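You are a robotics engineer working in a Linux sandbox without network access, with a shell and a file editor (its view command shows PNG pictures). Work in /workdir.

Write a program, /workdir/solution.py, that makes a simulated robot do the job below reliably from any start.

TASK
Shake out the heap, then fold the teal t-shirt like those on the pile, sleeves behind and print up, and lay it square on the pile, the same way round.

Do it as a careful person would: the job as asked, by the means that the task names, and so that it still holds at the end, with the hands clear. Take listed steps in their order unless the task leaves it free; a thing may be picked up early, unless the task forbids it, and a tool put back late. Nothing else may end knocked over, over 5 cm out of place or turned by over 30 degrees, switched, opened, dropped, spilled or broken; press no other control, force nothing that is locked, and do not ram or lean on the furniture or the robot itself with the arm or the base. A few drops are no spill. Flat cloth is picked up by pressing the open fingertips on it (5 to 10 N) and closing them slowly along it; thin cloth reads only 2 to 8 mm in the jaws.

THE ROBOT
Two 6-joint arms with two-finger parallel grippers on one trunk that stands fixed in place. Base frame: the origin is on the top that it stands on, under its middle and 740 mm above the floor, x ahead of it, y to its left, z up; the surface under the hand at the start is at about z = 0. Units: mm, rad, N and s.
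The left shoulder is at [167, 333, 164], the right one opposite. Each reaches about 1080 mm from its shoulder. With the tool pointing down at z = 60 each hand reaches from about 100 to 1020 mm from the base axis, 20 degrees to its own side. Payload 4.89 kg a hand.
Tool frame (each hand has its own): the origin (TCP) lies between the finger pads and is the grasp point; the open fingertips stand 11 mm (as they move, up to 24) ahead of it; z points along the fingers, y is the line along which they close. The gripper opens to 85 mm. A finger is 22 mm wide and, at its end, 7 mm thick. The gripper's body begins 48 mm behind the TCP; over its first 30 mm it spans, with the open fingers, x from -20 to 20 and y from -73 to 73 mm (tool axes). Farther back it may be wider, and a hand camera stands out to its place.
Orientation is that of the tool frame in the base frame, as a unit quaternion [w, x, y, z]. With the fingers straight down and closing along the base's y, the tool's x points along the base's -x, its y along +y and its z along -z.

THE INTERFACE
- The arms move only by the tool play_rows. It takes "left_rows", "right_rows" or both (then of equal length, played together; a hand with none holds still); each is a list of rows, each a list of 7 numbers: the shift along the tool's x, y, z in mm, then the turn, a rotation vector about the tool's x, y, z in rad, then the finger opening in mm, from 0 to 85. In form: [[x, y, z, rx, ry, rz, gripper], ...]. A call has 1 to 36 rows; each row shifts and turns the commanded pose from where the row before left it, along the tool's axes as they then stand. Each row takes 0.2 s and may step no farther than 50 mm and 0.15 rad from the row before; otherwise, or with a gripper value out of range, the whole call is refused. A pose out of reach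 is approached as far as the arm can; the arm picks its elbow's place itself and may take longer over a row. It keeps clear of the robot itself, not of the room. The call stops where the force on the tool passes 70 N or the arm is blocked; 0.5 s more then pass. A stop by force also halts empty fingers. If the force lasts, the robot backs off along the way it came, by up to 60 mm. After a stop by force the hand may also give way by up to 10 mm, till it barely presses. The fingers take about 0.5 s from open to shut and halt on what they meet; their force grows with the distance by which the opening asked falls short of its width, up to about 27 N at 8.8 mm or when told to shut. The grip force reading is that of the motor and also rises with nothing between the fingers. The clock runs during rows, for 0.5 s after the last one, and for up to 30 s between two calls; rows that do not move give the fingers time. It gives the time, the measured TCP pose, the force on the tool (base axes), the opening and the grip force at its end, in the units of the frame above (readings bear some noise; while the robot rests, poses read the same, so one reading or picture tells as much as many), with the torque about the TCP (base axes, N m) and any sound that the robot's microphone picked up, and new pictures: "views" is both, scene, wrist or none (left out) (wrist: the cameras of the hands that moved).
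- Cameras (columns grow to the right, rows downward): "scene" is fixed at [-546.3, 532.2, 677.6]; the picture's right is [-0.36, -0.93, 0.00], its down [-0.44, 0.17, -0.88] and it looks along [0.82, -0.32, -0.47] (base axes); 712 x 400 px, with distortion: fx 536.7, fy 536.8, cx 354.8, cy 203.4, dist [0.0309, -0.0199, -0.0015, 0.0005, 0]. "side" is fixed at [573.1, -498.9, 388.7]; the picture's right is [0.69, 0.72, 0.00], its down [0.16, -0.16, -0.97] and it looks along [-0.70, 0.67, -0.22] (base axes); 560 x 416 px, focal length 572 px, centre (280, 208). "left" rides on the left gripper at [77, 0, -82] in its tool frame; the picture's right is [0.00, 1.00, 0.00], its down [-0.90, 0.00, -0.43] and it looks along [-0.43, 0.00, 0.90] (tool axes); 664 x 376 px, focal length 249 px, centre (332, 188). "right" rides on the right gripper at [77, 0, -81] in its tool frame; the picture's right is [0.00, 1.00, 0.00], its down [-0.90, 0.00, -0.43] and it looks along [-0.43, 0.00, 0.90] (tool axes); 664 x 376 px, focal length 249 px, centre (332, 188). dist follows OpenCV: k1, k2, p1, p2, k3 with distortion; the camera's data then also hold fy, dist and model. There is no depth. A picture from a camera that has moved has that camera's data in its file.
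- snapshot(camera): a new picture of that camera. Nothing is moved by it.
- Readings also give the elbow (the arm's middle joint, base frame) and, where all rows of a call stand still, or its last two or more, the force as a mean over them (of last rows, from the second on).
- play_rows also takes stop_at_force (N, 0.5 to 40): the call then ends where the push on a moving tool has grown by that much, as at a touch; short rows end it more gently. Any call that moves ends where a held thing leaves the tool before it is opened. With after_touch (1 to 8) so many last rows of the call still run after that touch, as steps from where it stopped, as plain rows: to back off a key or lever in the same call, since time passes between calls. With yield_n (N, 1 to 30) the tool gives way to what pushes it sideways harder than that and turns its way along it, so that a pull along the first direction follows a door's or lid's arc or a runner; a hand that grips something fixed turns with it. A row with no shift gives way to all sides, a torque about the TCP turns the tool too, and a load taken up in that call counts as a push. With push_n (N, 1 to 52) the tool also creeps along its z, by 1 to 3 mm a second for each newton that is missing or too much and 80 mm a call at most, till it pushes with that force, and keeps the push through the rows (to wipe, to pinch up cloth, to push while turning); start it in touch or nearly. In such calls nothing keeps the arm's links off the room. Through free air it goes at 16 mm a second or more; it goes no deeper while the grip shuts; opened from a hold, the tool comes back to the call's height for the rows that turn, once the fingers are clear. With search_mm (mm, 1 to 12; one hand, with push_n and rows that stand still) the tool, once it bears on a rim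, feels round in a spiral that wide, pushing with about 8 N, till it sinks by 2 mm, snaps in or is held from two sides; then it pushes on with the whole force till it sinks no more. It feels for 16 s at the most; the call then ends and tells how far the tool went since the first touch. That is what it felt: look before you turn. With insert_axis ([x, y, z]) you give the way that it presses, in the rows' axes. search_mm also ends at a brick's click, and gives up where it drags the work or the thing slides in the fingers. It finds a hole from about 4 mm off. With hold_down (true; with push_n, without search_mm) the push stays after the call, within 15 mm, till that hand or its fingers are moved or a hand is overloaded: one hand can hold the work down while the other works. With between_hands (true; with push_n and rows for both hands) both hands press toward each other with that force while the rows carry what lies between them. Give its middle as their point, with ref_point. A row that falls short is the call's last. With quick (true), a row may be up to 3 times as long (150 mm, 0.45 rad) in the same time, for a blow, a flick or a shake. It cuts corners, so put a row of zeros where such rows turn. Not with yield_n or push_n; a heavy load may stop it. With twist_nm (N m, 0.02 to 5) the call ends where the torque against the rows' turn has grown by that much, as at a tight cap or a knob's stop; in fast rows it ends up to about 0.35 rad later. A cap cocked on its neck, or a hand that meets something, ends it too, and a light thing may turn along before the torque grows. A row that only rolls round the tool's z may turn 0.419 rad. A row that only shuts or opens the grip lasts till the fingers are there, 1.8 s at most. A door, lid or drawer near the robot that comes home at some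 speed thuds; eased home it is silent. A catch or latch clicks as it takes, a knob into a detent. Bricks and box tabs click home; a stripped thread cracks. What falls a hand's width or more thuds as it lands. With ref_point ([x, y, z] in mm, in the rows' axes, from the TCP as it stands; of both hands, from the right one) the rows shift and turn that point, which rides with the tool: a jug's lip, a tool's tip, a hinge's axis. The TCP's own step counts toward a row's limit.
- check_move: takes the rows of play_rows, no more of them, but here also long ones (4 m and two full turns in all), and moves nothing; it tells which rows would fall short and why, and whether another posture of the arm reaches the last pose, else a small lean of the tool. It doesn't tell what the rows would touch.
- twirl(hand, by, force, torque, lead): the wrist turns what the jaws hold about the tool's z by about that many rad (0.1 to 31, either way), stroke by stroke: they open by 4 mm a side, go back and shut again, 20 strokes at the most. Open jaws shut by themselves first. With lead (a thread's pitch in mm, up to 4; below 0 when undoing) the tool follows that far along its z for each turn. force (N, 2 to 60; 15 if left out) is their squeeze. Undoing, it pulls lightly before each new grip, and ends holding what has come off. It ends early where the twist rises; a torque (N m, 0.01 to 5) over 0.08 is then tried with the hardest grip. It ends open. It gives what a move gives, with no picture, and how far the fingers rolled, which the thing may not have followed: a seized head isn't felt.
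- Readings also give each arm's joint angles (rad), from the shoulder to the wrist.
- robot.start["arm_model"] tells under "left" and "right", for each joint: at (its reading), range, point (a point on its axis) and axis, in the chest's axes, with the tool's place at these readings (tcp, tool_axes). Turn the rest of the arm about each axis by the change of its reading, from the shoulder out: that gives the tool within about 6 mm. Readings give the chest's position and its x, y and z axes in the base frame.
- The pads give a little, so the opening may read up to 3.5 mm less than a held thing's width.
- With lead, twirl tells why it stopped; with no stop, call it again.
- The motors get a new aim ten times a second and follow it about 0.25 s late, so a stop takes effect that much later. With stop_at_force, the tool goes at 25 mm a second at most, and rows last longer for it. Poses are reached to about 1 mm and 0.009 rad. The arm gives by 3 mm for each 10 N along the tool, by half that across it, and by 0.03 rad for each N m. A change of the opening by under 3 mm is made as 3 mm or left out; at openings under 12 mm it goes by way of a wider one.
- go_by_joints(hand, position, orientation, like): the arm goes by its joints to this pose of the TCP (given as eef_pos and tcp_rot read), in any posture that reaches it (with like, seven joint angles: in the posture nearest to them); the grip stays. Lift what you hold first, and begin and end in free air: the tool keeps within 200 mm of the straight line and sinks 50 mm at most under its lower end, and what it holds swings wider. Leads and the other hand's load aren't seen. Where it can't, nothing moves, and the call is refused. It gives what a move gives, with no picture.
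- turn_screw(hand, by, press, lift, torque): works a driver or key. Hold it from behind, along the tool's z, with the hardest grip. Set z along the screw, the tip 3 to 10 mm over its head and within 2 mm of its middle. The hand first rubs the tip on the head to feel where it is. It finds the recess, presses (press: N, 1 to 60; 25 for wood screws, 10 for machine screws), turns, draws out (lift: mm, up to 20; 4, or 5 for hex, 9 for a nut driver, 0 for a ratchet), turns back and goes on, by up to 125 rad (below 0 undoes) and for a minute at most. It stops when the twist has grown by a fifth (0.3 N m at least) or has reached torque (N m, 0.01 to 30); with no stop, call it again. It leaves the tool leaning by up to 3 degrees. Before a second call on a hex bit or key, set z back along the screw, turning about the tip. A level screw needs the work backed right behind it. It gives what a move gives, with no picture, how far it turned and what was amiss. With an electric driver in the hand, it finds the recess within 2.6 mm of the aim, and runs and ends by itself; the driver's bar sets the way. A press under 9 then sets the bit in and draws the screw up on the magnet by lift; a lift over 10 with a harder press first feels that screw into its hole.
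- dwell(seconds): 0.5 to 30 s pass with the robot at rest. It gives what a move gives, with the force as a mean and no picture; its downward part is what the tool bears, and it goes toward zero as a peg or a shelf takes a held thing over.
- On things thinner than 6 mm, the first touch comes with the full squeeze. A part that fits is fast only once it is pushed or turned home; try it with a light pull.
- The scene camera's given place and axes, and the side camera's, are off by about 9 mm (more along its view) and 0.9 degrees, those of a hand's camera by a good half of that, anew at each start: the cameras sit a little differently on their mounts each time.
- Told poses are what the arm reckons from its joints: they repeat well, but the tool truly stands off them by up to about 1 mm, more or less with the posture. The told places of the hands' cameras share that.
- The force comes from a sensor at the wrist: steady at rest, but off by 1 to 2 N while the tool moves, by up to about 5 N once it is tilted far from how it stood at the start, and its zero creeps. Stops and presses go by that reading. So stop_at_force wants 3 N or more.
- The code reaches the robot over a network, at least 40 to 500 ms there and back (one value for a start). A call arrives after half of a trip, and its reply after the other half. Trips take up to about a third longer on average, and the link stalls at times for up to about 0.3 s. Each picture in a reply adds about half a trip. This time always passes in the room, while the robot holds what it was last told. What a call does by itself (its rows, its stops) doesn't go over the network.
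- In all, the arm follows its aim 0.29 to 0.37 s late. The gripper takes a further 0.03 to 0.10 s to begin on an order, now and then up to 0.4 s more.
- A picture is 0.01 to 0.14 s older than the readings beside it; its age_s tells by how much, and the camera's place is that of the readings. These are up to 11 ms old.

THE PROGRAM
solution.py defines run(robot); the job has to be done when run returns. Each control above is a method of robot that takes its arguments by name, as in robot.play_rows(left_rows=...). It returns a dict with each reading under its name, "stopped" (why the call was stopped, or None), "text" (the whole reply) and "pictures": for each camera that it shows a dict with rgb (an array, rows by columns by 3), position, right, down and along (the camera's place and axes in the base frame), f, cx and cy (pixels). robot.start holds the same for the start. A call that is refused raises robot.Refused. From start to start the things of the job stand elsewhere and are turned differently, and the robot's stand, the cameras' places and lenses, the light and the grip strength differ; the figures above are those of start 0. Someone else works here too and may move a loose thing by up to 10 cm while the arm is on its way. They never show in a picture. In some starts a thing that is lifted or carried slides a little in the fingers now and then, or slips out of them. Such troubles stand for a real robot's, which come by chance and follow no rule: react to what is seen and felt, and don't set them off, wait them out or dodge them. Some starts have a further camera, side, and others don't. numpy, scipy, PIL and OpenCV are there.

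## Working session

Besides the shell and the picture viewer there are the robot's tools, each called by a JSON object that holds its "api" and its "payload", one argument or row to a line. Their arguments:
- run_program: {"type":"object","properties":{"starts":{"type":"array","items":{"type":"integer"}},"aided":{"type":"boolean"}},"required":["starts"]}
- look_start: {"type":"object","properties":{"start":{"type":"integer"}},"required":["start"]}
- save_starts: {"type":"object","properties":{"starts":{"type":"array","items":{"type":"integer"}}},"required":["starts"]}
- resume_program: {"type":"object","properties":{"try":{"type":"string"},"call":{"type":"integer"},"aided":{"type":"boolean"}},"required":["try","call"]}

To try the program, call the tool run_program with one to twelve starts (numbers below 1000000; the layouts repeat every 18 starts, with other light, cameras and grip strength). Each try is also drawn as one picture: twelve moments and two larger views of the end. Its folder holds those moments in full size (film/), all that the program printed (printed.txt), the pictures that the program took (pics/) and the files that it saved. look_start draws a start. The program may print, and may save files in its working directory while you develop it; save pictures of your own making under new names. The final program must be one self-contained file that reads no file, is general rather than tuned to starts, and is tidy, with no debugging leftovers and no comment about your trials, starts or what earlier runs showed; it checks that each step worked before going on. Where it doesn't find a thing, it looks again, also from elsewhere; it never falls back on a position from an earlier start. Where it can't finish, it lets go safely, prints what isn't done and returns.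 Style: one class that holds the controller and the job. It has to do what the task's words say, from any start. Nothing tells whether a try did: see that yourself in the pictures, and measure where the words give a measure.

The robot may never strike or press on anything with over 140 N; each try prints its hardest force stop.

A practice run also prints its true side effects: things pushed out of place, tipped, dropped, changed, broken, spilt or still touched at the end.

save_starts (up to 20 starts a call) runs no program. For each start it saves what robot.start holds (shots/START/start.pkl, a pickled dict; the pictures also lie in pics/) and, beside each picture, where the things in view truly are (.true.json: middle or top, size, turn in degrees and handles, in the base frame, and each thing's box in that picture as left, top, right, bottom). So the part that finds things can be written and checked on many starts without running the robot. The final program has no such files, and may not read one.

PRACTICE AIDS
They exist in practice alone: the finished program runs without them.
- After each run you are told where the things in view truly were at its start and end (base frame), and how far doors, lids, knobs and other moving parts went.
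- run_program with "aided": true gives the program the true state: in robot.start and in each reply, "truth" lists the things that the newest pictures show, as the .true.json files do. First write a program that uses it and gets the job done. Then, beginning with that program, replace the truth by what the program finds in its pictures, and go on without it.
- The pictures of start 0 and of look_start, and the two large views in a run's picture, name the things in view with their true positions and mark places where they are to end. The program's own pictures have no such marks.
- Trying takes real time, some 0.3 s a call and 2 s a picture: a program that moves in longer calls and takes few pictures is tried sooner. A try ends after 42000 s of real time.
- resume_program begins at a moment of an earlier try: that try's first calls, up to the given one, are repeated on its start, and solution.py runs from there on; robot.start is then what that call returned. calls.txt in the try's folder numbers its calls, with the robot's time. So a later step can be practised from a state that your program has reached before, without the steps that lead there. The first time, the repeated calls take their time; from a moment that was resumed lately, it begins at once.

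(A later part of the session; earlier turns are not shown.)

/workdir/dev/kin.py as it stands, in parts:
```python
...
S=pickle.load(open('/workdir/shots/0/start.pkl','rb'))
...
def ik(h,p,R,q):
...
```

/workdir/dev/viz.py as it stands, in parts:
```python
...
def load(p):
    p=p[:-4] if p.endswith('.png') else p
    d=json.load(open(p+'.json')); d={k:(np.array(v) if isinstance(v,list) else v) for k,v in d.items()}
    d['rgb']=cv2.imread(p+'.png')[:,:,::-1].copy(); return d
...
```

View /workdir/pics/m.png

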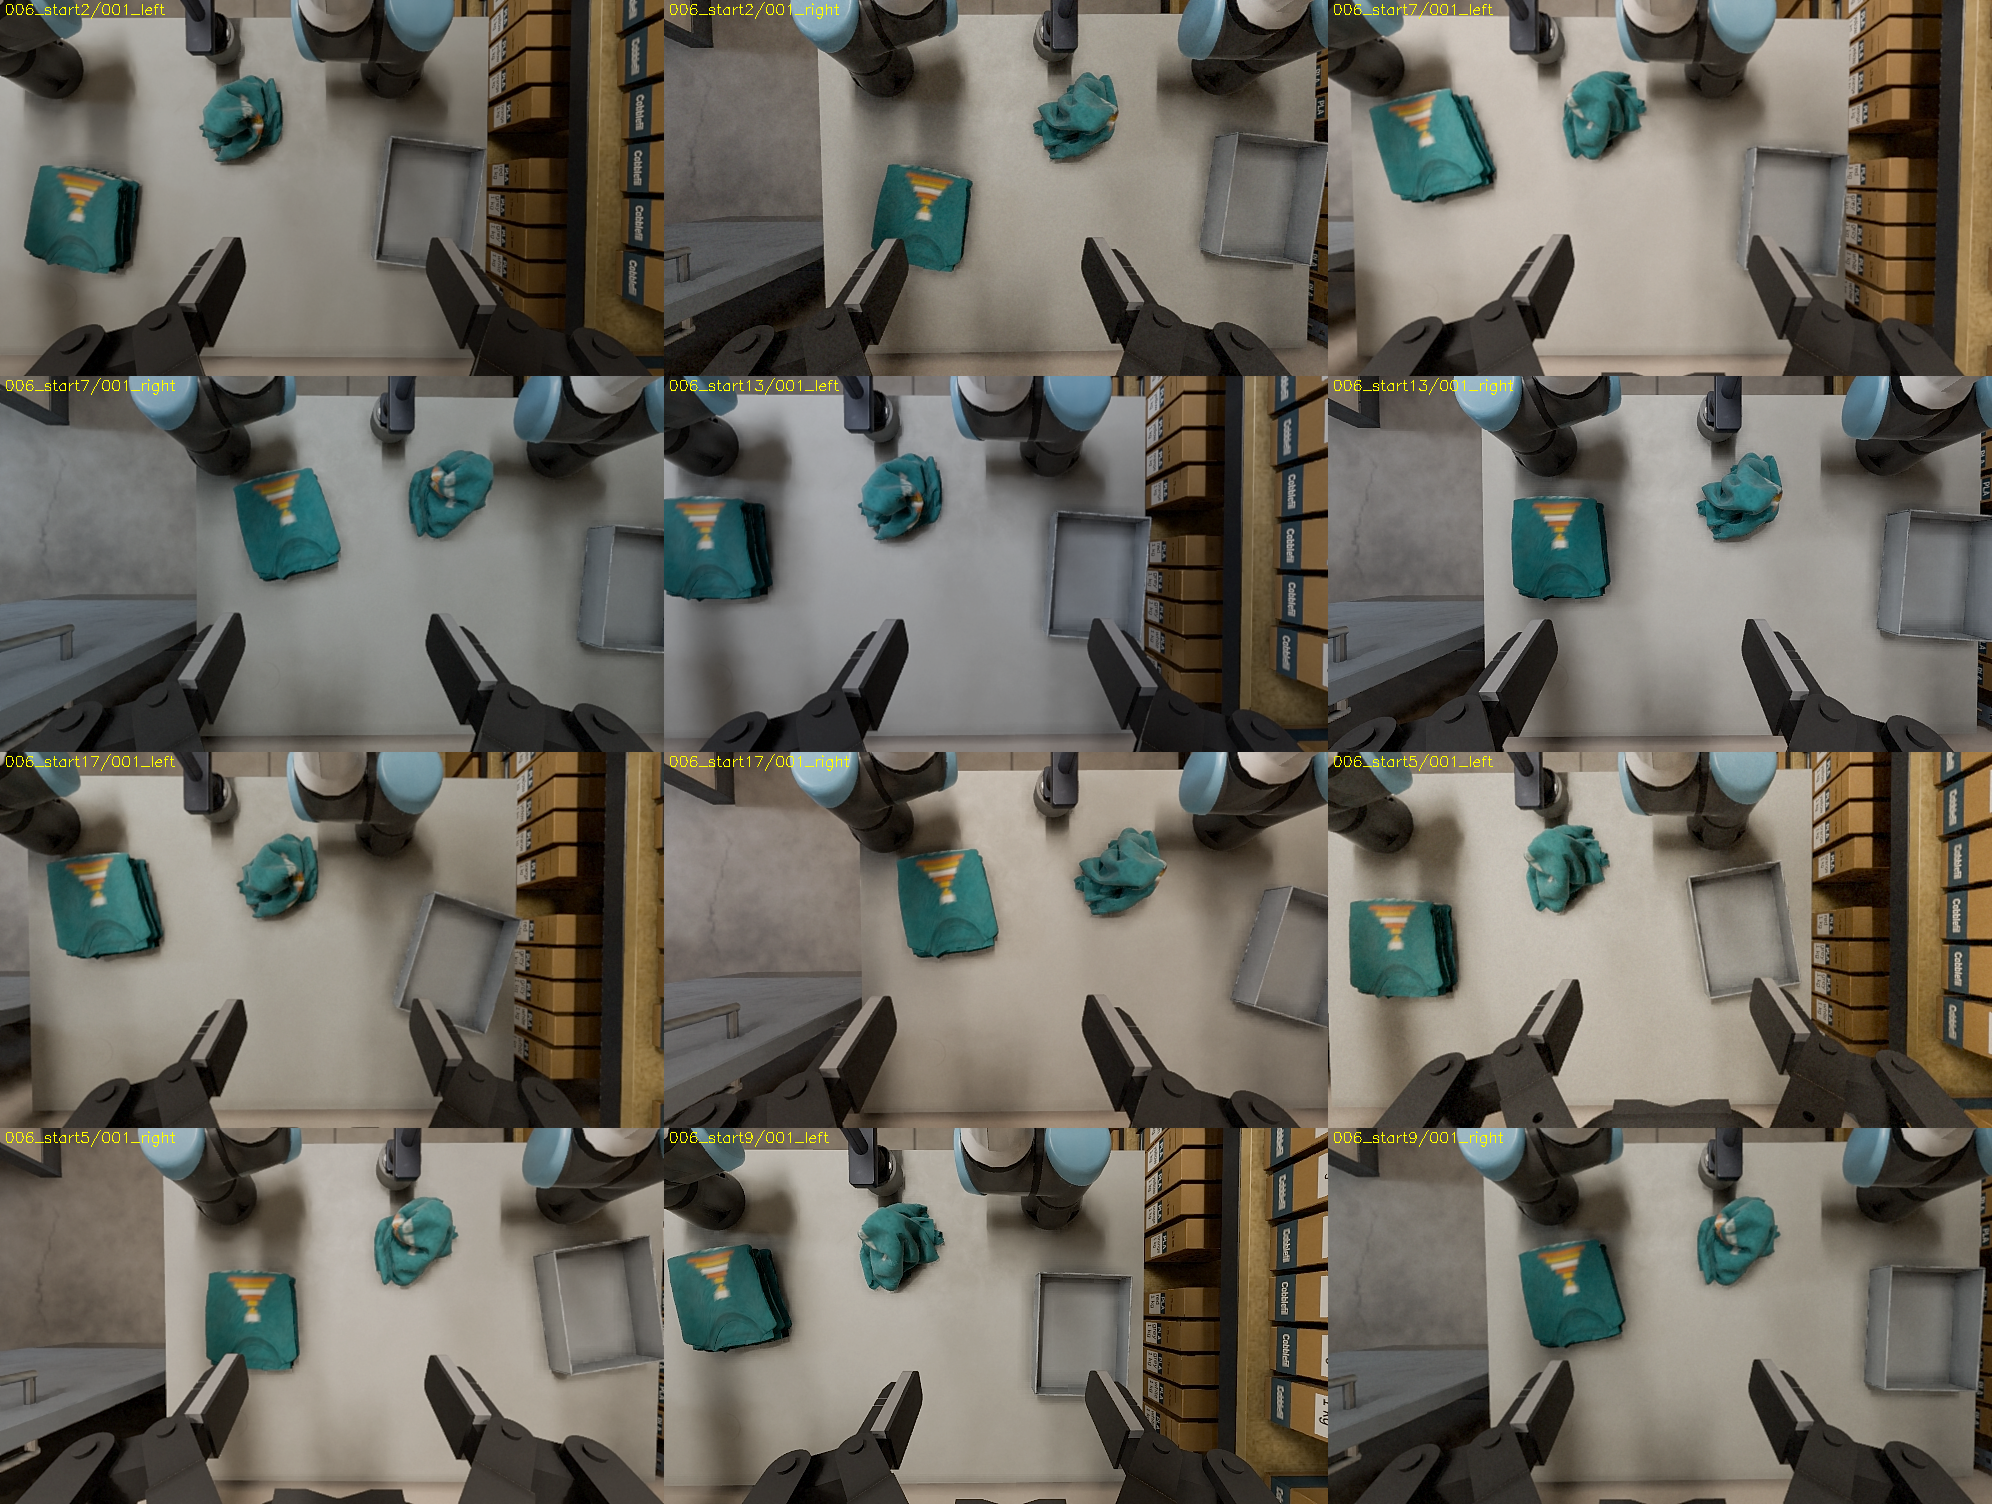

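```bash
cd /workdir; cat > dev/core.py <<'E'
import itertools

import cv2
import numpy as np
from scipy.spatial.transform import Rotation

HANDS = ("left", "right")
SIDE = {"left": 1.0, "right": -1.0}
X, Y, Z, YAW, LEAN_X, LEAN_Y, GRIP = range(7)
TIP = 24.0
CELL = 2.0
GRID_X, GRID_Y = np.meshgrid(np.arange(0, 820, CELL), np.arange(-640, 780, CELL), indexing="ij")


def unit(v):
    v = np.asarray(v, float)
    return v / max(np.linalg.norm(v), 1e-9)


def across(v):
    return np.array([-v[1], v[0]])


def heading(degrees):
    return np.array([np.cos(np.radians(degrees)), np.sin(np.radians(degrees))])


def bearing(v):
    return np.degrees(np.arctan2(v[1], v[0]))


def wrap(angle, near=0.0, period=360.0):
    return (angle - near + period / 2) % period - period / 2 + near


class Trouble(Exception):
    """A step did not come out as planned."""


class Core:
    def __init__(self, robot):
        self.robot = robot
        self.state = robot.start
        self.base = {h: np.array(robot.start.get("arm_model", {}).get(h, {}).get("point", [[60, 420 * SIDE[h]]])[0][:2], float) for h in HANDS}
        self.grip = {h: 0.0 if self.width(h) < 15 else min(85.0, self.width(h)) for h in HANDS}
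        self.wall = 735.0
        self.shelf = 690.0

    def note(self, *a):
        pass

    # ------------------------------------------------------------------ arm model

    @staticmethod
    def rotations(poses):
        poses = np.atleast_2d(poses)
        zero = np.zeros(len(poses))
        lean = Rotation.from_rotvec(np.radians(np.column_stack([poses[:, LEAN_Y], -poses[:, LEAN_X], zero])))
        spin = Rotation.from_rotvec(np.radians(np.column_stack([zero, zero, poses[:, YAW]])))
        return (lean * spin).as_matrix() @ np.diag([-1.0, 1.0, -1.0])

    @staticmethod
    def retreat(opening):
        """How far the open fingertips stand behind the shut ones."""
        return 57.0 * (1 - np.sqrt(1 - (max(opening / 2 - 5, 0) / 57.0) ** 2))

    def width(self, hand):
        return self.state[hand + "_grip_width"]

    def force(self, hand):
        return np.array(self.state[hand + "_ft_force"], float)

    def pose(self, hand):
        w, x, y, z = self.state[hand + "_tcp_rot"]
        rot = Rotation.from_quat([x, y, z, w]).as_matrix()
        tip = np.array(self.state[hand + "_eef_pos"], float) + TIP * rot[:, 2]
        lean = unit(rot[:2, 2]) * np.degrees(np.arccos(np.clip(-rot[2, 2], -1, 1)))
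        upright = Rotation.from_rotvec(np.radians([-lean[1], lean[0], 0])).as_matrix() @ rot
        pan = -SIDE[hand] * np.degrees(self.state[hand + "_joint angles"][0])
        roll = SIDE[hand] * np.degrees(self.state[hand + "_joint angles"][-1])
        return np.array([*tip, wrap(bearing(-upright[:2, 0]), pan + roll), *lean, self.grip[hand]])

    def skeleton(self, hand, poses):
        """Spheres that wrap the arm at these poses, and how far each pose is from a limit (mm)."""
        poses = np.atleast_2d(poses)
        side, up = SIDE[hand], np.array([0.0, 0.0, 1.0])
        tx, ty, tz = np.moveaxis(self.rotations(poses), 2, 0)
        tip = poses[:, :3]
        wrist = tip - (242 + TIP) * tz
        foot = np.array([*self.base[hand], 164.0])
        offset = wrist - foot
        rho = np.hypot(offset[:, 0], offset[:, 1])
        pan = np.arctan2(offset[:, 1], offset[:, 0]) + side * np.arcsin(np.minimum(134 / rho, 1))
        out = np.column_stack([np.cos(pan), np.sin(pan), 0 * pan])
        inward = side * np.cross(out, up)
        link = side * np.cross(inward, tz)
        link /= np.linalg.norm(link, axis=1, keepdims=True)
        knuckle = wrist - 100 * link
        r, h = ((knuckle - foot) * out).sum(1), knuckle[:, 2] - foot[2]
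        span = np.hypot(r, h)
        rise = np.arctan2(r, h) - np.arccos(np.clip((425 ** 2 + span ** 2 - 392 ** 2) / (850 * span), -1, 1))
        elbow = foot + 425 * (np.sin(rise)[:, None] * out + np.cos(rise)[:, None] * up)
        cuff = knuckle - 127 * inward
        shoulder = foot + 138 * inward
        roll = wrap(np.degrees(np.arctan2((link * ty).sum(1), -(link * tx).sum(1))), poses[:, YAW] * -1 + np.degrees(pan))
        half = poses[:, GRIP, None] / 2
        tool = [(tip - 22 * tz + k * (half + 4) * ty, 16) for k in (-1, 1)]
        tool += [(tip - 80 * tz + k * (16 + 0.7 * half) * ty, 30) for k in (-1, 1)]
        tool += [(tip - d * tz, 44) for d in (135, 180, 225, 275)]
        tool += [(tip - 112 * tz + 84 * tx, 34), (tip - 135 * tz + 50 * tx, 22), (wrist - 50 * link, 44)]
        fore = [(knuckle - 10 * link, 46), (knuckle - 65 * inward, 44), (cuff, 48)]
        fore += [(cuff + (elbow - cuff) * t, 42 + 14 * t) for t in (0.17, 0.34, 0.5, 0.67, 0.84, 1.0)]
        upper = [(elbow + 70 * inward, 60), (elbow + 145 * inward, 62)]
        upper += [(shoulder + (elbow - foot) * t, 48) for t in (0.17, 0.34, 0.5, 0.67, 0.84)]
        upper += [(shoulder + 10 * inward, 64), (foot + 70 * inward, 62), (foot + 0 * out, 64), (foot - 110 * up + 0 * out, 76)]
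        parts = tool + fore + upper
        centres = np.stack([c for c, _ in parts], 1)
        radii = np.array([r for _, r in parts], float)
        n, m = len(tool), len(tool) + len(fore)
        own = self.gap(centres[:, :n + 1], radii[:n + 1], centres[:, m + 2:], radii[m + 2:])
        own = np.minimum(own, self.gap(centres[:, :n - 3], radii[:n - 3], centres[:, n + 3:m], radii[n + 3:m]))
        own = np.minimum(own, self.gap(centres[:, n - 3:n - 1], radii[n - 3:n - 1], centres[:, n + 2:m], radii[n + 2:m]))
        post = np.array([[[-0.08 * z, 0.0, z] for z in range(40, 960, 70)]])
        margins = [own - 12, 808 - span, span - 165, rho - 175, 3 * (168 - np.abs(roll)),
                   self.gap(centres[:, :m], radii[:m], post, np.full(post.shape[1], 50.0)) - 10,
                   self.wall - 10 - (centres[..., 0] + radii).max(1),
                   self.shelf - 10 - (centres[..., 1] + radii).max(1)]
        return centres, radii, np.min(margins, 0)

    @staticmethod
    def gap(a, ra, b, rb):
        apart = np.linalg.norm(a[..., :, None, :] - b[..., None, :, :], axis=-1)
        return (apart - ra[:, None] - rb).min((-1, -2))

    def clearance(self, tracks):
        """The least room (mm) that the two arms have along these waypoints, the first of them left aside."""
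        dense = self.sample(tracks, 45.0, 12.0)
        (a, ra, ma), (b, rb, mb) = (self.skeleton(h, dense[h]) for h in HANDS)
        room = np.array([ma, mb, self.gap(a, ra, b, rb) - 15])
        return (room[:, 1:] - np.minimum(room[:, :1], 0)).min()

    # ------------------------------------------------------------------ motion

    def complete(self, tracks):
        """Both hands' waypoints from where they stand; a hand with none, or with fewer, holds still."""
        count = max(len(t) for t in tracks.values())
        full = {}
        for hand in HANDS:
            track = [self.pose(hand), *tracks.get(hand, [])]
            full[hand] = np.array(track + track[-1:] * (count + 1 - len(track)), float)
        return full

    @staticmethod
    def sample(tracks, step, turn):
        change = np.array([np.diff(t, axis=0) for t in tracks.values()])
        swing = np.linalg.norm(change[..., YAW:GRIP], axis=2)
        length = np.linalg.norm(change[..., :3], axis=2) + TIP * np.radians(np.linalg.norm(change[..., LEAN_X:GRIP], axis=2))
        counts = np.ceil(np.maximum(length / step, swing / turn).max(0) - 1e-6).clip(1).astype(int)
        times = np.concatenate([[0]] + [i + np.arange(1, n + 1) / n for i, n in enumerate(counts)])
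        return {h: np.column_stack([np.interp(times, np.arange(len(t)), col) for col in t.T]) for h, t in tracks.items()}

    def play(self, tracks, step=110.0, turn=20.0, views="none", check=True, **options):
        """Moves the hands through their waypoints, `step` mm and `turn` degrees a row at most."""
        full = self.complete(tracks)
        if check and self.clearance(full) < -6:
            raise Trouble("no clear way for the arms")
        if step > 48 or turn > 8:
            options["quick"] = True
        rows = {}
        for hand, poses in self.sample({h: full[h] for h in tracks}, step, turn).items():
            rot = self.rotations(poses)
            tcp = poses[:, :3] - TIP * rot[:, :, 2]
            shift = np.einsum("nji,nj->ni", rot[:-1], np.diff(tcp, axis=0))
            twist = Rotation.from_matrix(rot[:-1].transpose(0, 2, 1) @ rot[1:]).as_rotvec()
            rows[hand + "_rows"] = np.column_stack([shift, twist, poses[1:, GRIP].clip(0, 85)]).tolist()
        count = len(next(iter(rows.values())))
        for first in range(0, count, 36):
            part = {k: v[first:first + 36] for k, v in rows.items()}
            self.state = self.robot.play_rows(**part, views=views if first + 36 >= count else "none", **options)
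            for hand in tracks:
                self.grip[hand] = part[hand + "_rows"][-1][-1]
            self.note("state")
            if self.state["stopped"]:
                break
        if self.state["stopped"] and "stop_at_force" not in options:
            raise Trouble(self.state["stopped"])
        if not options.keys() & {"stop_at_force", "push_n"}:
            if any(np.linalg.norm(self.pose(h)[:3] - full[h][-1, :3]) > 25 for h in tracks):
                raise Trouble("a hand fell short")

    @staticmethod
    def vary(pose, shift=(0, 0, 0), z=None, grip=None):
        pose = np.array(pose, float)
        pose[:len(shift)] += shift
        if z is not None:
            pose[Z] = z
        if grip is not None:
            pose[GRIP] = grip
        return pose

    def route(self, goals, height):
        """A clear way to these poses that crosses the table no lower than `height`, or None."""
        now = {h: self.pose(h) for h in goals}
        rise = {h: self.vary(now[h], z=max(now[h][Z], height)) for h in goals}
        over = {h: self.vary(goals[h], z=max(goals[h][Z], height)) for h in goals}
        ways = [{h: [rise[h], over[h], goals[h]] for h in goals}]
        for first in goals:
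            ways.append({h: [rise[h], over[h] if h == first else rise[h], over[h], goals[h]] for h in goals})
        for first in (None, *goals):
            home = {h: np.array([430, 60 + 300 * SIDE[h], 330, -20 * SIDE[h], 0, 0, now[h][GRIP]]) for h in goals}
            ways.append({h: [rise[h], home[h] if first in (None, h) else rise[h], home[h], over[h], goals[h]] for h in goals})
        for way in ways:
            moving = [i for i in range(len(next(iter(way.values()))))
                      if any(np.abs(way[h][i] - (way[h][i - 1] if i else now[h])).max() > 0.5 for h in goals)]
            way = {h: [way[h][i] for i in moving or [-1]] for h in goals}
            if self.clearance(self.complete(way)) >= -3:
                return way
        return None

    def travel(self, goals, height=150.0, views="none"):
        way = self.route(goals, height)
        if way is None:
            raise Trouble("no clear way for the arms")
        self.play(way, step=130, turn=24, views=views)

    # ------------------------------------------------------------------ grasping

    def grasp_options(self, hand, point, closing, opening):
        poses = []
        pan = bearing(point - self.base[hand]) + 15 * SIDE[hand]
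        for flip, lean in itertools.product((0, 180), (0, 12, -12, 24, -24)):
            yaw = wrap(bearing(closing) - 90 + flip, pan)
            poses.append([*point, 0, yaw, *(lean * heading(yaw)), opening])
        poses = np.array(poses)
        centres, radii, margin = self.skeleton(hand, poses)
        cost = np.hypot(poses[:, LEAN_X], poses[:, LEAN_Y]) + np.abs(poses[:, YAW] - pan) / 12 - np.minimum(margin, 30) / 3
        keep = margin > 0
        return poses[keep], centres[keep], radii, cost[keep]

    def plan_grasp(self, spots, opening, sequel, orders=None):
        """Picks hands and postures for pinching at the spots (point, closing direction) and for what follows.

        sequel(grasps, spot_of) gives the waypoints after the pinch, or None. Returns (grasps, waypoints, spot_of).
        """
        choices = []
        for order in orders or itertools.permutations(HANDS, len(spots)):
            options = [self.grasp_options(h, *spot, opening) for h, spot in zip(order, spots)]
            if any(len(o[0]) == 0 for o in options):
                continue
            reach = sum(np.linalg.norm(spot[0] - self.base[h]) for h, spot in zip(order, spots)) / 15
            if len(order) == 1:
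                poses, _, _, cost = options[0]
                choices += [(c + reach, order, [p]) for p, c in zip(poses, cost)]
                continue
            (pa, a, ra, ca), (pb, b, rb, cb) = options
            room = self.gap(a[:, None], ra, b[None], rb) - 20
            choices += [(ca[i] + cb[j] + reach - min(room[i, j], 40) / 3, order, [pa[i], pb[j]]) for i, j in np.argwhere(room > 0)]
        for _, order, poses in sorted(choices, key=lambda c: c[0])[:60]:
            grasps, spot_of = dict(zip(order, poses)), dict(zip(order, range(len(order))))
            after = sequel({h: self.vary(p, grip=0) for h, p in grasps.items()}, spot_of)
            if after is None:
                continue
            hover = {h: self.vary(grasps[h], z=25) if h in grasps else self.rest(h) for h in HANDS}
            length = len(next(iter(after.values())))
            path = {h: np.array([hover[h], *after.get(h, [hover[h]] * length)]) for h in HANDS}
            if self.clearance(path) > 0 and self.route(hover, 150) is not None:
                return grasps, after, spot_of
        return None

    def rest(self, hand):
        return np.array([420, 60 + 400 * SIDE[hand], 380, 0, 0, 0, 85.0])

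    def pinch(self, grasps, press=7.0):
        """Sets the open fingertips down at the grasp poses and closes them along the cloth."""
        floor = {}
        for hand, pose in grasps.items():
            lean = np.radians(np.hypot(pose[LEAN_X], pose[LEAN_Y]))
            floor[hand] = 10 * np.sin(lean) - self.retreat(pose[GRIP]) * np.cos(lean)
        self.travel({h: self.vary(grasps[h], z=floor[h] + 20) if h in grasps else self.rest(h) for h in HANDS})
        self.play({h: [self.vary(p, z=floor[h] - 0.5)] for h, p in grasps.items()}, step=5.5, turn=8, check=False, stop_at_force=6)
        high = {h: p for h, p in grasps.items() if self.pose(h)[Z] > floor[h] + 3.5 and self.force(h)[2] < 3}
        if high:
            self.play({h: [self.vary(p, z=floor[h] - 0.5)] for h, p in high.items()}, step=5.5, turn=8, check=False, stop_at_force=6)
        if any(self.pose(h)[Z] > floor[h] + 22 for h in grasps):
            raise Trouble("something lies under the fingers")
        tracks = {}
        for hand, pose in grasps.items():
            now, wiggle = self.pose(hand), 1.3 * heading(pose[YAW])
            tracks[hand] = [self.vary(now, wiggle * (i % 2 == 0), grip=pose[GRIP] * part) for i, part in enumerate((1, 0.68, 0.36, 0, 0))]
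        self.play(tracks, step=40, turn=8, check=False, push_n=press)

    # ------------------------------------------------------------------ seeing

    @staticmethod
    def project(picture, points):
        d = points - picture["position"]
        depth = np.maximum(d @ picture["along"], 1.0)
        return d @ picture["right"] / depth, d @ picture["down"] / depth

    def plan_view(self, picture, z=0.0):
        """The picture spread over the grid at height z, white-balanced on the table, and where it is valid."""
        u, v = self.project(picture, np.stack([GRID_X, GRID_Y, np.full_like(GRID_X, z)], -1))
        col, row = picture["cx"] + picture["f"] * u - 0.5, picture["cy"] + picture["f"] * v - 0.5
        rows, cols = picture["rgb"].shape[:2]
        valid = (col > 0) & (col < cols - 1) & (row > 0) & (row < rows - 1)
        valid &= (v < 0.13) | ((np.abs(u) < 0.27) & (v < 0.62)) | (v < 0.13 + 0.62 * (np.abs(u) - 0.62))
        rgb = cv2.GaussianBlur(picture["rgb"].astype(np.float32), (0, 0), 0.6)
        view = cv2.remap(rgb, col.astype(np.float32), row.astype(np.float32), cv2.INTER_LINEAR)
        sample = view[valid & (GRID_X > 100) & (GRID_X < 720) & (np.abs(GRID_Y) < 450)][::7]
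        grey = sample[np.ptp(sample, axis=1) < 0.3 * sample.max(1)]
        white = np.median(grey if len(grey) > 200 else sample, axis=0)
        return view / np.maximum(white, 1), valid

    @staticmethod
    def colours(view):
        """How teal and how warm (the print's orange and yellow) each cell is, from 0 to 1."""
        r, g, b = np.moveaxis(view, -1, 0)
        teal = np.clip((g - r) / (g + r + 0.06) / 0.27, 0, 1) * (b < 1.16 * g + 0.02)
        warm = np.clip(((r - b) / (r + b + 0.06) - 0.08) / 0.3, 0, 1) * (r > 0.55)
        return teal, warm

    @staticmethod
    def blobs(mask, least=4000.0):
        mask = cv2.morphologyEx(mask.astype(np.uint8), cv2.MORPH_OPEN, np.ones((3, 3), np.uint8))
        mask = cv2.morphologyEx(mask, cv2.MORPH_CLOSE, np.ones((3, 3), np.uint8))
        found = []
        for contour in cv2.findContours(mask, cv2.RETR_EXTERNAL, cv2.CHAIN_APPROX_NONE)[0]:
            if cv2.contourArea(contour) * CELL ** 2 > least:
                found.append(cv2.drawContours(np.zeros_like(mask), [contour], 0, 1, -1) > 0)
        return sorted(found, key=lambda m: -m.sum())

    @staticmethod
    def cells(mask):
        return np.column_stack([GRID_X[mask], GRID_Y[mask]])

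    @staticmethod
    def grown(mask, by):
        size = 2 * int(round(abs(by) / CELL)) + 1
        disc = cv2.getStructuringElement(cv2.MORPH_ELLIPSE, (size, size))
        return (cv2.dilate if by > 0 else cv2.erode)(mask.astype(np.uint8), disc) > 0

    @staticmethod
    def outline(mask):
        contour = max(cv2.findContours(mask.astype(np.uint8), cv2.RETR_EXTERNAL, cv2.CHAIN_APPROX_NONE)[0], key=len)[:, 0]
        return np.column_stack([GRID_X[contour[:, 1], 0], GRID_Y[0, contour[:, 0]]])

    def merge(self, pictures, z=2.0):
        """Cloth and print over the grid, as the pictures show them together."""
        total, cloth, ink = 1e-6, 0, 0
        for picture in pictures:
            view, valid = self.plan_view(picture, z)
            teal, warm = self.colours(view)
            total, cloth, ink = total + valid, cloth + np.maximum(teal, warm) * valid, ink + warm * valid
        table = (GRID_X > 30) & (GRID_X < 790) & (GRID_Y < 590) & (GRID_Y > -560)
        return (cloth / total > 0.52) & table, (ink / total > 0.4) & table

    def corners(self, mask, radius=36.0):
        """The outline's jutting points: (point, outward direction, share of a disc round it that is cloth)."""
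        rim, inside = self.outline(mask), self.cells(mask)[::2]
        size = 2 * int(radius / CELL) + 1
        disc = cv2.getStructuringElement(cv2.MORPH_ELLIPSE, (size, size)).astype(np.float32)
        cover = cv2.filter2D(mask.astype(np.float32), -1, disc / disc.sum())
        share = cover[np.round((rim[:, 0] - GRID_X[0, 0]) / CELL).astype(int), np.round((rim[:, 1] - GRID_Y[0, 0]) / CELL).astype(int)]
        found = []
        for i in np.argsort(share):
            if share[i] > 0.44:
                break
            if all(np.linalg.norm(rim[i] - c[0]) > 45 for c in found):
                near = inside[np.linalg.norm(inside - rim[i], axis=1) < 45]
                found.append((rim[i], unit(rim[i] - near.mean(0)), share[i]))
        return found
E
cat > dev/hooks.py <<'E'

import os, time, pickle
START = int(os.getcwd().split('start')[-1].split('_')[0]) if 'start' in os.getcwd() else -1
def log(*a):
    with open('log.txt','a') as f: print(*[np.round(x,1).tolist() if isinstance(x,(np.ndarray,float)) else x for x in a],file=f)
class DevMixin:
    T0=time.time()
    def note(self,*a):
        if a and a[0]=='state':
            L=self.state
            log('#%d t=%.1f w=%d'%(self.robot._n-1,L['time_s'],time.time()-self.T0),(L['stopped'] or '').split(';')[0][:70],*[f"{h[0]}:{self.pose(h)[:6].round().astype(int).tolist()} F{L[h+'_ft_force']} g{L[h+'_grip_width']}".replace(', ',',') for h in HANDS],*[l[:140] for l in L['text'].split('\n') if 'reach' in l or 'sound' in l or 'leant' in l])
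            t=self.truth()
            if t: log('   T',t['own_corners'],t['neck'],t['lies_open'],t['top_z'])
        elif a and a[0]=='dump':
            self.k=getattr(self,'k',0)+1
            d=dict(a[1]); d['truth']=self.state.get('truth'); d['call']=self.robot._n-1
            pickle.dump(d,open('look%02d.pkl'%self.k,'wb')); log('dump',self.k)
        else: log(*a)
    def truth(self,name='teal t-shirt'):
        for t in self.state.get('truth',[]):
            if t['name']==name: return t
E
cat > dev/e6.py <<'E'
class Job(DevMixin,Core):
    def look(self):
        self.travel({h:np.array([450,self.yc+140*SIDE[h],490,0,-9,0,85.]) for h in HANDS},views='wrist')
        pics=[self.state['pictures'][h] for h in HANDS]
        cloth,ink=self.merge(pics)
        B=self.blobs(cloth&~self.pile)
        self.note('dump',dict(pics=pics,pile=self.pile))
        return B[0],ink&B[0]
    def hang_path(self,grasps,outward,d1,x=430,H=520):
        l,r=grasps['left'],grasps['right']
        mid0=(l[:2]+r[:2])/2; d0=np.linalg.norm(l[:2]-r[:2]); a0=wrap(bearing(l[:2]-r[:2]),90)
        out={h:[self.vary(grasps[h],z=60)] for h in HANDS}
        for t,z in ((0.15,190),(0.4,330),(0.7,450),(1,H)):
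            mid=mid0+(np.array([x,self.yc])-mid0)*t; u=heading(a0+(90-a0)*t); d=d0+(max(d0,d1)-d0)*t
            for h in HANDS:
                g=grasps[h]; spin=90-a0+wrap(90*SIDE[h]-bearing(outward[h])-(90-a0))*0.8
                out[h].append(np.array([*(mid+SIDE[h]*u*d/2),z,g[YAW]+spin*t,*(g[4:6]*(1-t)),0]))
        return out
    def two(self,spots,d1=0,inset=17,w=42,H=510,x1=668):
        sp=[(p-inset*o,across(o)) for p,o in spots]
        plan=self.plan_grasp(sp,w,lambda g,k:self.hang_path(g,{h:spots[k[h]][1] for h in HANDS},d1,H=H))
        if plan is None: raise Trouble('no plan')
        grasps,after,k=plan; log('grasp',*[grasps[h] for h in HANDS])
        self.pinch(grasps)
        self.play(after,step=80,turn=20)
        if min(self.width(h) for h in HANDS)<0.8: log('EMPTY')
        else:
            room=(620-np.linalg.norm(self.pose('left')[:2]-self.pose('right')[:2]))/2
            self.play({h:[self.vary(self.pose(h),(0,SIDE[h]*room))] for h in HANDS},step=10,turn=8,check=False,stop_at_force=3)
        d=np.linalg.norm(self.pose('left')[:2]-self.pose('right')[:2])-10; log('stretched',d)
        P={h:self.pose(h) for h in HANDS}
        for h in HANDS: P[h][Y]=self.yc+SIDE[h]*d/2
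        at=lambda h,x,z:np.array([x,P[h][Y],z,*P[h][3:]])
        self.play({h:[at(h,430,z) for z in (H-110,H,H-110,H)] for h in HANDS},step=149)
        for x0 in range(170,400,20):
            z0=min(H,x1-50-x0+10)
            tr={h:[at(h,x0,H),at(h,x0,z0),at(h,x1-70,45),at(h,x1,22)] for h in HANDS}
            if self.clearance(self.complete(tr))>0: break
        log('x0',x0)
        self.play(tr,step=62)
        self.play({h:[self.vary(self.pose(h),(1.5,0,-8),grip=45),self.vary(self.pose(h),(0,0,-6),grip=45),self.vary(self.pose(h),(0,0,30),grip=45)] for h in HANDS},step=40,turn=8,check=False)
        return [self.pose(h)[:2] for h in HANDS],d
    def one(self,spot,inset=17,w=45):
        p,o=spot
        def seq(g,k):
            (h,q),=g.items(); s=SIDE[h]; ye=self.yc+s*230
            yaw=wrap(90*s-bearing(o))*0.6+q[YAW]
            return {h:[self.vary(q,z=60),np.array([max(q[0],330),q[1],300,q[YAW],0,0,0]),np.array([430,self.yc-s*130,570,yaw,20,-s*20,0]),np.array([470,self.yc-s*230,540,yaw,20,-s*25,0]),np.array([520,ye-s*50,60,yaw,0,0,0]),np.array([530,ye,25,yaw,0,0,0])]}
        plan=self.plan_grasp([(p-inset*o,across(o))],w,seq)
        if plan is None: raise Trouble('no plan')
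        grasps,after,k=plan; (h,tr),=after.items()
        self.pinch(grasps)
        top=tr[2]; low=self.vary(top,(0,0,-120))
        self.play({h:tr[:3]},step=90); self.play({h:[low,top,low,top]},step=149); self.play({h:tr[3:]},step=70)
        self.play({h:[self.vary(self.pose(h),(1.5,0,-8),grip=45),self.vary(self.pose(h),(0,0,-6),grip=45),self.vary(self.pose(h),(0,0,30),grip=45)]},step=40,turn=8,check=False)
        return self.pose(h)[:2]
    def run(self):
        self.yc=100
        self.travel({'left':np.array([380,280,490,0,-20,0,85.]),'right':np.array([380,-150,490,0,-20,0,85.])},views='wrist')
        pics=[self.state['pictures'][h] for h in HANDS]
        cloth,ink=self.merge(pics); B=self.blobs(cloth); heap=max(B,key=lambda m:GRID_Y[m].mean()*(GRID_Y[m].mean()<400))
        pile=np.zeros_like(heap)
        for p in pics:
            for m in self.blobs(self.merge([p])[0]&~self.grown(heap,50)&(GRID_Y<0))[:1]: pile|=m
        self.pile=self.grown(pile,14)
        tub=self.truth('washing tub'); self.yc=(GRID_Y[pile].max()+tub['centre'][1]-125)/2; log('yc',self.yc)
        cs=self.corners(heap); held=None; variant=START%2
        if START%3:
            c=min(cs,key=lambda c:c[2]-0.0005*c[0][0]); end=self.one(c[:2])
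            m,ink=self.look(); cs=self.corners(m)
            far=max(cs,key=lambda c:np.linalg.norm(c[0]-end)); near=max(cs,key=lambda c:np.linalg.norm(c[0]-far[0]))
            pairs=[(far,near)]
        else:
            pairs=sorted(itertools.combinations(cs,2),key=lambda ab:-np.linalg.norm(ab[0][0]-ab[1][0])+150*(ab[0][2]+ab[1][2]))
        opened=0
        for rnd in range(5):
            done=False
            for a,b in pairs[:6]:
                try: held,d=self.two([a[:2],b[:2]],w=38); done=True; break
                except Trouble as e:
                    log('TROUBLE',str(e))
                    if 'no plan' not in str(e):
                        for h in HANDS: self.grip[h]=60
                        self.travel({h:self.vary(self.pose(h),z=max(200,self.pose(h)[Z]),grip=60) for h in HANDS}); done=True; held=None; break
            if not done: print('stuck'); return
            m,ink=self.look(); t=self.truth(); cs=self.corners(m)
            print(rnd,round(d),t['lies_open'],int(m.sum()*4/1000),end=' | ')
            if opened>=2: break
            own=np.array(t['own_corners'])[:,:2]
            nearest=lambda q:min(cs,key=lambda c:np.linalg.norm(c[0]-q))
            if t['lies_open']>0.62 and np.linalg.norm(own[0]-own[1])>230:
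                opened+=1; pairs=[(nearest(own[0]),nearest(own[1]))]; log('HEM'); continue
            if held is None:
                pairs=sorted(itertools.combinations(cs,2),key=lambda ab:-np.linalg.norm(ab[0][0]-ab[1][0])); continue
            ends=[nearest(q) for q in held]
            depth=lambda c:held[0][0]-c[0][0]
            rest=sorted([c for c in cs if all(c is not e for e in ends)],key=lambda c:-depth(c)+200*c[2])
            apex=rest[0]
            second=[c for c in rest[1:] if depth(c)>0.55*depth(apex) and np.linalg.norm(c[0]-apex[0])>220 and c[2]<0.36]
            ends.sort(key=lambda c:np.linalg.norm(c[0]-apex[0])*(-1 if variant or d<500 else 1))
            pairs=[(apex,c) for c in second+ends if np.linalg.norm(c[0]-apex[0])>150]
        print(time.time()-self.T0)
def run(robot):
    try: Job(robot).run()
    except Trouble as e: print('TROUBLE',e)
E
cat dev/core.py dev/hooks.py dev/e6.py > solution.py
cat > dev/fake.py <<'E'
"""Kinematic stand-in for the robot: no cloth; replays given pictures."""
import numpy as np, pickle, sys
from scipy.spatial.transform import Rotation as Rot
sys.path.insert(0,'/workdir/dev')
import kin
class Fake:
    class Refused(Exception): pass
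    def __init__(s,start=0,looks=None):
        s.start=pickle.load(open(f'/workdir/shots/{start}/start.pkl','rb')); s.st=dict(s.start); s._n=1; s.looks=looks or []; s.t=0
        s.q={h:np.array(s.start[h+'_joint angles'])[kin.IDX] for h in ('left','right')}
    def play_rows(s,left_rows=None,right_rows=None,views='none',quick=False,**kw):
        s._n+=1; st=dict(s.st); st['stopped']=None; st['text']=''
        for h,rows in (('left',left_rows),('right',right_rows)):
            if rows is None: continue
            assert len(rows)<=36
            w,x,y,z=st[h+'_tcp_rot']; R=Rot.from_quat([x,y,z,w]).as_matrix(); p=np.array(st[h+'_eef_pos'],float)
            for k,r in enumerate(rows):
                assert np.linalg.norm(r[:3])<=(150 if quick else 50) and np.linalg.norm(r[3:6])<=(.45 if quick else .15),(r,quick)
                assert not(quick and 'push_n' in kw)
                p=p+R@r[:3]; R=R@Rot.from_rotvec(r[3:6]).as_matrix()
                s.q[h],e=kin.ik(h,p,R,s.q[h])
                if e>3: print('   IK FAIL',h,p.round(),e)
                if 'stop_at_force' in kw and abs(r[2])<1 and k>=3: break
            x,y,z,w=Rot.from_matrix(R).as_quat(); st[h+'_tcp_rot']=[w,x,y,z]; st[h+'_eef_pos']=p.tolist(); st[h+'_grip_width']=max(rows[-1][6],4.)
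            st[h+'_joint angles']=np.insert(s.q[h],2,0).tolist(); n=len(rows)
        s.t+=n*.2+.8; st['time_s']=s.t
        if views!='none' and s.looks:
            L=s.looks.pop(0) if len(s.looks)>1 else s.looks[0]; st['pictures']=L['pictures']; st['truth']=L['truth']
        s.st=st; return st
E
mkdir -p tmp/start1 && cd tmp/start1 && rm -f log.txt && python3 - <<'E'
import sys,time; sys.path.insert(0,'/workdir/dev'); sys.path.insert(0,'/workdir')
import solution as S, fake, viz, kin, numpy as np
def L(run,k,tr): return dict(pictures={h:viz.load(f'/workdir/runs/{run}/pics/{k}_{h}') for h in ('left','right')},truth=tr)
tub=dict(name='washing tub',centre=[400,588,30]); sh=dict(name='teal t-shirt',own_corners=[[0,0,0]]*4,neck=0,lies_open=.3,top_z=0)
r=fake.Fake(17,[L('006_start17','001',[tub,sh]),L('006_start17','028',[tub,sh])])
j=S.Job(r)
for h in S.HANDS:
    c,ra,m=j.skeleton(h,j.pose(h)); print(j.pose(h).round(),m,c[0,19].round(),r.start[h+'_elbow'])
for rho in (200,230,260,290):
  print(rho,[j.skeleton('left',[60+rho*np.cos(-.7),420+rho*np.sin(-.7),z,yaw-40,0,0,60])[2].round()[0] for z in (2,126,276) for yaw in (-120,-30,60)])
t=time.time(); j.run(); print(time.time()-t)
E
cut -c1-170 log.txt | grep -v "   T" | head -40
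```

```text
[439. 502. 290.  -0.   0.   0.  85.] [76.42150302] [-48. 351. 569.] [-44.1, 345.0, 569.0]
[474.  25. 264.   0.   0.   0.  85.] [109.48982575] [ 146. -361.  576.] [142.0, -355.8, 576.0]
200 [np.float64(-50.0), np.float64(-50.0), np.float64(-50.0), np.float64(18.0), np.float64(15.0), np.float64(-8.0), np.float64(18.0), np.float64(25.0), np.float64(25.0)]
230 [np.float64(-29.0), np.float64(-29.0), np.float64(-29.0), np.float64(37.0), np.float64(53.0), np.float64(25.0), np.float64(37.0), np.float64(55.0), np.float64(55.0)]
260 [np.float64(-4.0), np.float64(-4.0), np.float64(-4.0), np.float64(51.0), np.float64(79.0), np.float64(59.0), np.float64(51.0), np.float64(79.0), np.float64(85.0)]
290 [np.float64(23.0), np.float64(23.0), np.float64(23.0), np.float64(62.0), np.float64(79.0), np.float64(93.0), np.float64(62.0), np.float64(79.0), np.float64(110.0)]
0 573 0.3 92 | 1 417 0.3 92 | 2 417 0.3 92 | 3 417 0.3 92 | 4 417 0.3 92 | 1.1699879169464111
1.112044334411621
#1 t=1.4 w=0  l:[380,280,490,0,-20,0] F[0.0,0.0,0.0] g85.0 r:[380,-150,490,0,-20,0] F[0.0,0.0,0.0] g85.0
yc 162.5
#2 t=3.4 w=0  l:[281,104,17,-27,0,0] F[0.0,0.0,0.0] g45.0 r:[420,-340,380,0,0,0] F[0.0,0.0,0.0] g85.0
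#3 t=5.0 w=0  l:[281,104,-3,-27,0,0] F[0.0,0.0,0.0] g45.0 r:[420,-340,380,0,0,0] F[0.0,0.0,0.0] g85.0
#4 t=6.8 w=0  l:[282,103,-3,-27,0,0] F[0.0,0.0,0.0] g4.0 r:[420,-340,380,0,0,0] F[0.0,0.0,0.0] g85.0
#5 t=9.2 w=0  l:[430,32,570,43,20,-20] F[0.0,0.0,0.0] g4.0 r:[420,-340,380,0,0,0] F[0.0,0.0,0.0] g85.0
#6 t=10.8 w=0  l:[430,32,570,43,20,-20] F[0.0,0.0,0.0] g4.0 r:[420,-340,380,0,0,0] F[0.0,0.0,0.0] g85.0
#7 t=14.2 w=0  l:[530,392,25,43,0,0] F[0.0,0.0,0.0] g4.0 r:[420,-340,380,0,0,0] F[0.0,0.0,0.0] g85.0
#8 t=15.6 w=0  l:[530,392,55,43,0,0] F[0.0,0.0,0.0] g45.0 r:[420,-340,380,0,0,0] F[0.0,0.0,0.0] g85.0
#9 t=17.2 w=0  l:[450,302,490,0,-9,0] F[0.0,0.0,0.0] g85.0 r:[450,22,490,0,-9,0] F[0.0,0.0,0.0] g85.0
dump 1
grasp [535.8, 387.4, 0.0, -76.9, 0.0, -0.0, 38.0] [603.4, -115.6, 0.0, -74.4, 0.0, -0.0, 38.0]
#10 t=19.2 w=0  l:[536,387,18,-77,0,0] F[0.0,0.0,0.0] g38.0 r:[603,-116,18,-74,0,0] F[0.0,0.0,0.0] g38.0
#11 t=20.8 w=0  l:[536,387,-2,-77,0,0] F[0.0,0.0,0.0] g38.0 r:[603,-116,-2,-74,0,0] F[0.0,0.0,0.0] g38.0
#12 t=22.6 w=0  l:[536,386,-2,-77,0,0] F[0.0,0.0,0.0] g4.0 r:[604,-117,-2,-74,0,0] F[0.0,0.0,0.0] g4.0
#13 t=25.0 w=0  l:[430,416,510,-89,0,0] F[0.0,0.0,0.0] g4.0 r:[430,-91,510,-88,0,0] F[0.0,0.0,0.0] g4.0
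#14 t=27.0 w=0  l:[430,454,510,-89,0,0] F[0.0,0.0,0.0] g4.0 r:[430,-129,510,-88,0,0] F[0.0,0.0,0.0] g4.0
stretched 572.5
#15 t=28.6 w=0  l:[430,449,510,-89,0,0] F[0.0,0.0,0.0] g4.0 r:[430,-124,510,-88,0,0] F[0.0,0.0,0.0] g4.0
x0 250
#16 t=32.6 w=0  l:[668,449,22,-89,0,0] F[0.0,0.0,0.0] g4.0 r:[668,-124,22,-88,0,0] F[0.0,0.0,0.0] g4.0
#17 t=34.0 w=0  l:[668,449,52,-89,0,0] F[0.0,0.0,0.0] g45.0 r:[668,-124,52,-88,0,0] F[0.0,0.0,0.0] g45.0
#18 t=35.8 w=0  l:[450,302,490,0,-9,0] F[0.0,0.0,0.0] g85.0 r:[450,23,490,0,-9,0] F[0.0,0.0,0.0] g85.0
dump 2
grasp [378.6, 151.9, 0.0, 13.2, 0.0, 0.0, 38.0] [603.4, -115.6, 0.0, -74.4, 0.0, -0.0, 38.0]
#19 t=37.8 w=0  l:[379,152,18,13,0,0] F[0.0,0.0,0.0] g38.0 r:[603,-116,18,-74,0,0] F[0.0,0.0,0.0] g38.0
#20 t=39.4 w=0  l:[379,152,-2,13,0,0] F[0.0,0.0,0.0] g38.0 r:[603,-116,-2,-74,0,0] F[0.0,0.0,0.0] g38.0
#21 t=41.2 w=0  l:[380,152,-2,13,0,0] F[0.0,0.0,0.0] g4.0 r:[604,-117,-2,-74,0,0] F[0.0,0.0,0.0] g4.0
#22 t=43.8 w=0  l:[430,337,510,-77,0,0] F[0.0,0.0,0.0] g4.0 r:[430,-12,510,-95,0,0] F[0.0,0.0,0.0] g4.0
#23 t=47.4 w=0  l:[430,376,510,-77,0,0] F[0.0,0.0,0.0] g4.0 r:[430,-51,510,-95,0,0] F[0.0,0.0,0.0] g4.0
stretched 416.8
#24 t=49.0 w=0  l:[430,371,510,-77,0,0] F[0.0,0.0,0.0] g4.0 r:[430,-46,510,-95,0,0] F[0.0,0.0,0.0] g4.0
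x0 230
#25 t=53.2 w=0  l:[668,371,22,-77,0,0] F[0.0,0.0,0.0] g4.0 r:[668,-46,22,-95,0,0] F[0.0,0.0,0.0] g4.0
#26 t=54.6 w=0  l:[668,371,52,-77,0,0] F[0.0,0.0,0.0] g45.0 r:[668,-46,52,-95,0,0] F[0.0,0.0,0.0] g45.0
#27 t=56.4 w=0  l:[450,302,490,0,-9,0] F[0.0,0.0,0.0] g85.0 r:[450,22,490,0,-9,0] F[0.0,0.0,0.0] g85.0
dump 3
grasp [378.6, 151.9, 0.0, 13.2, 0.0, 0.0, 38.0] [603.4, -115.6, 0.0, -74.4, 0.0, -0.0, 38.0]
#28 t=58.4 w=0  l:[379,152,18,13,0,0] F[0.0,0.0,0.0] g38.0 r:[603,-116,18,-74,0,0] F[0.0,0.0,0.0] g38.0
#29 t=60.0 w=0  l:[379,152,-2,13,0,0] F[0.0,0.0,0.0] g38.0 r:[603,-116,-2,-74,0,0] F[0.0,0.0,0.0] g38.0
```

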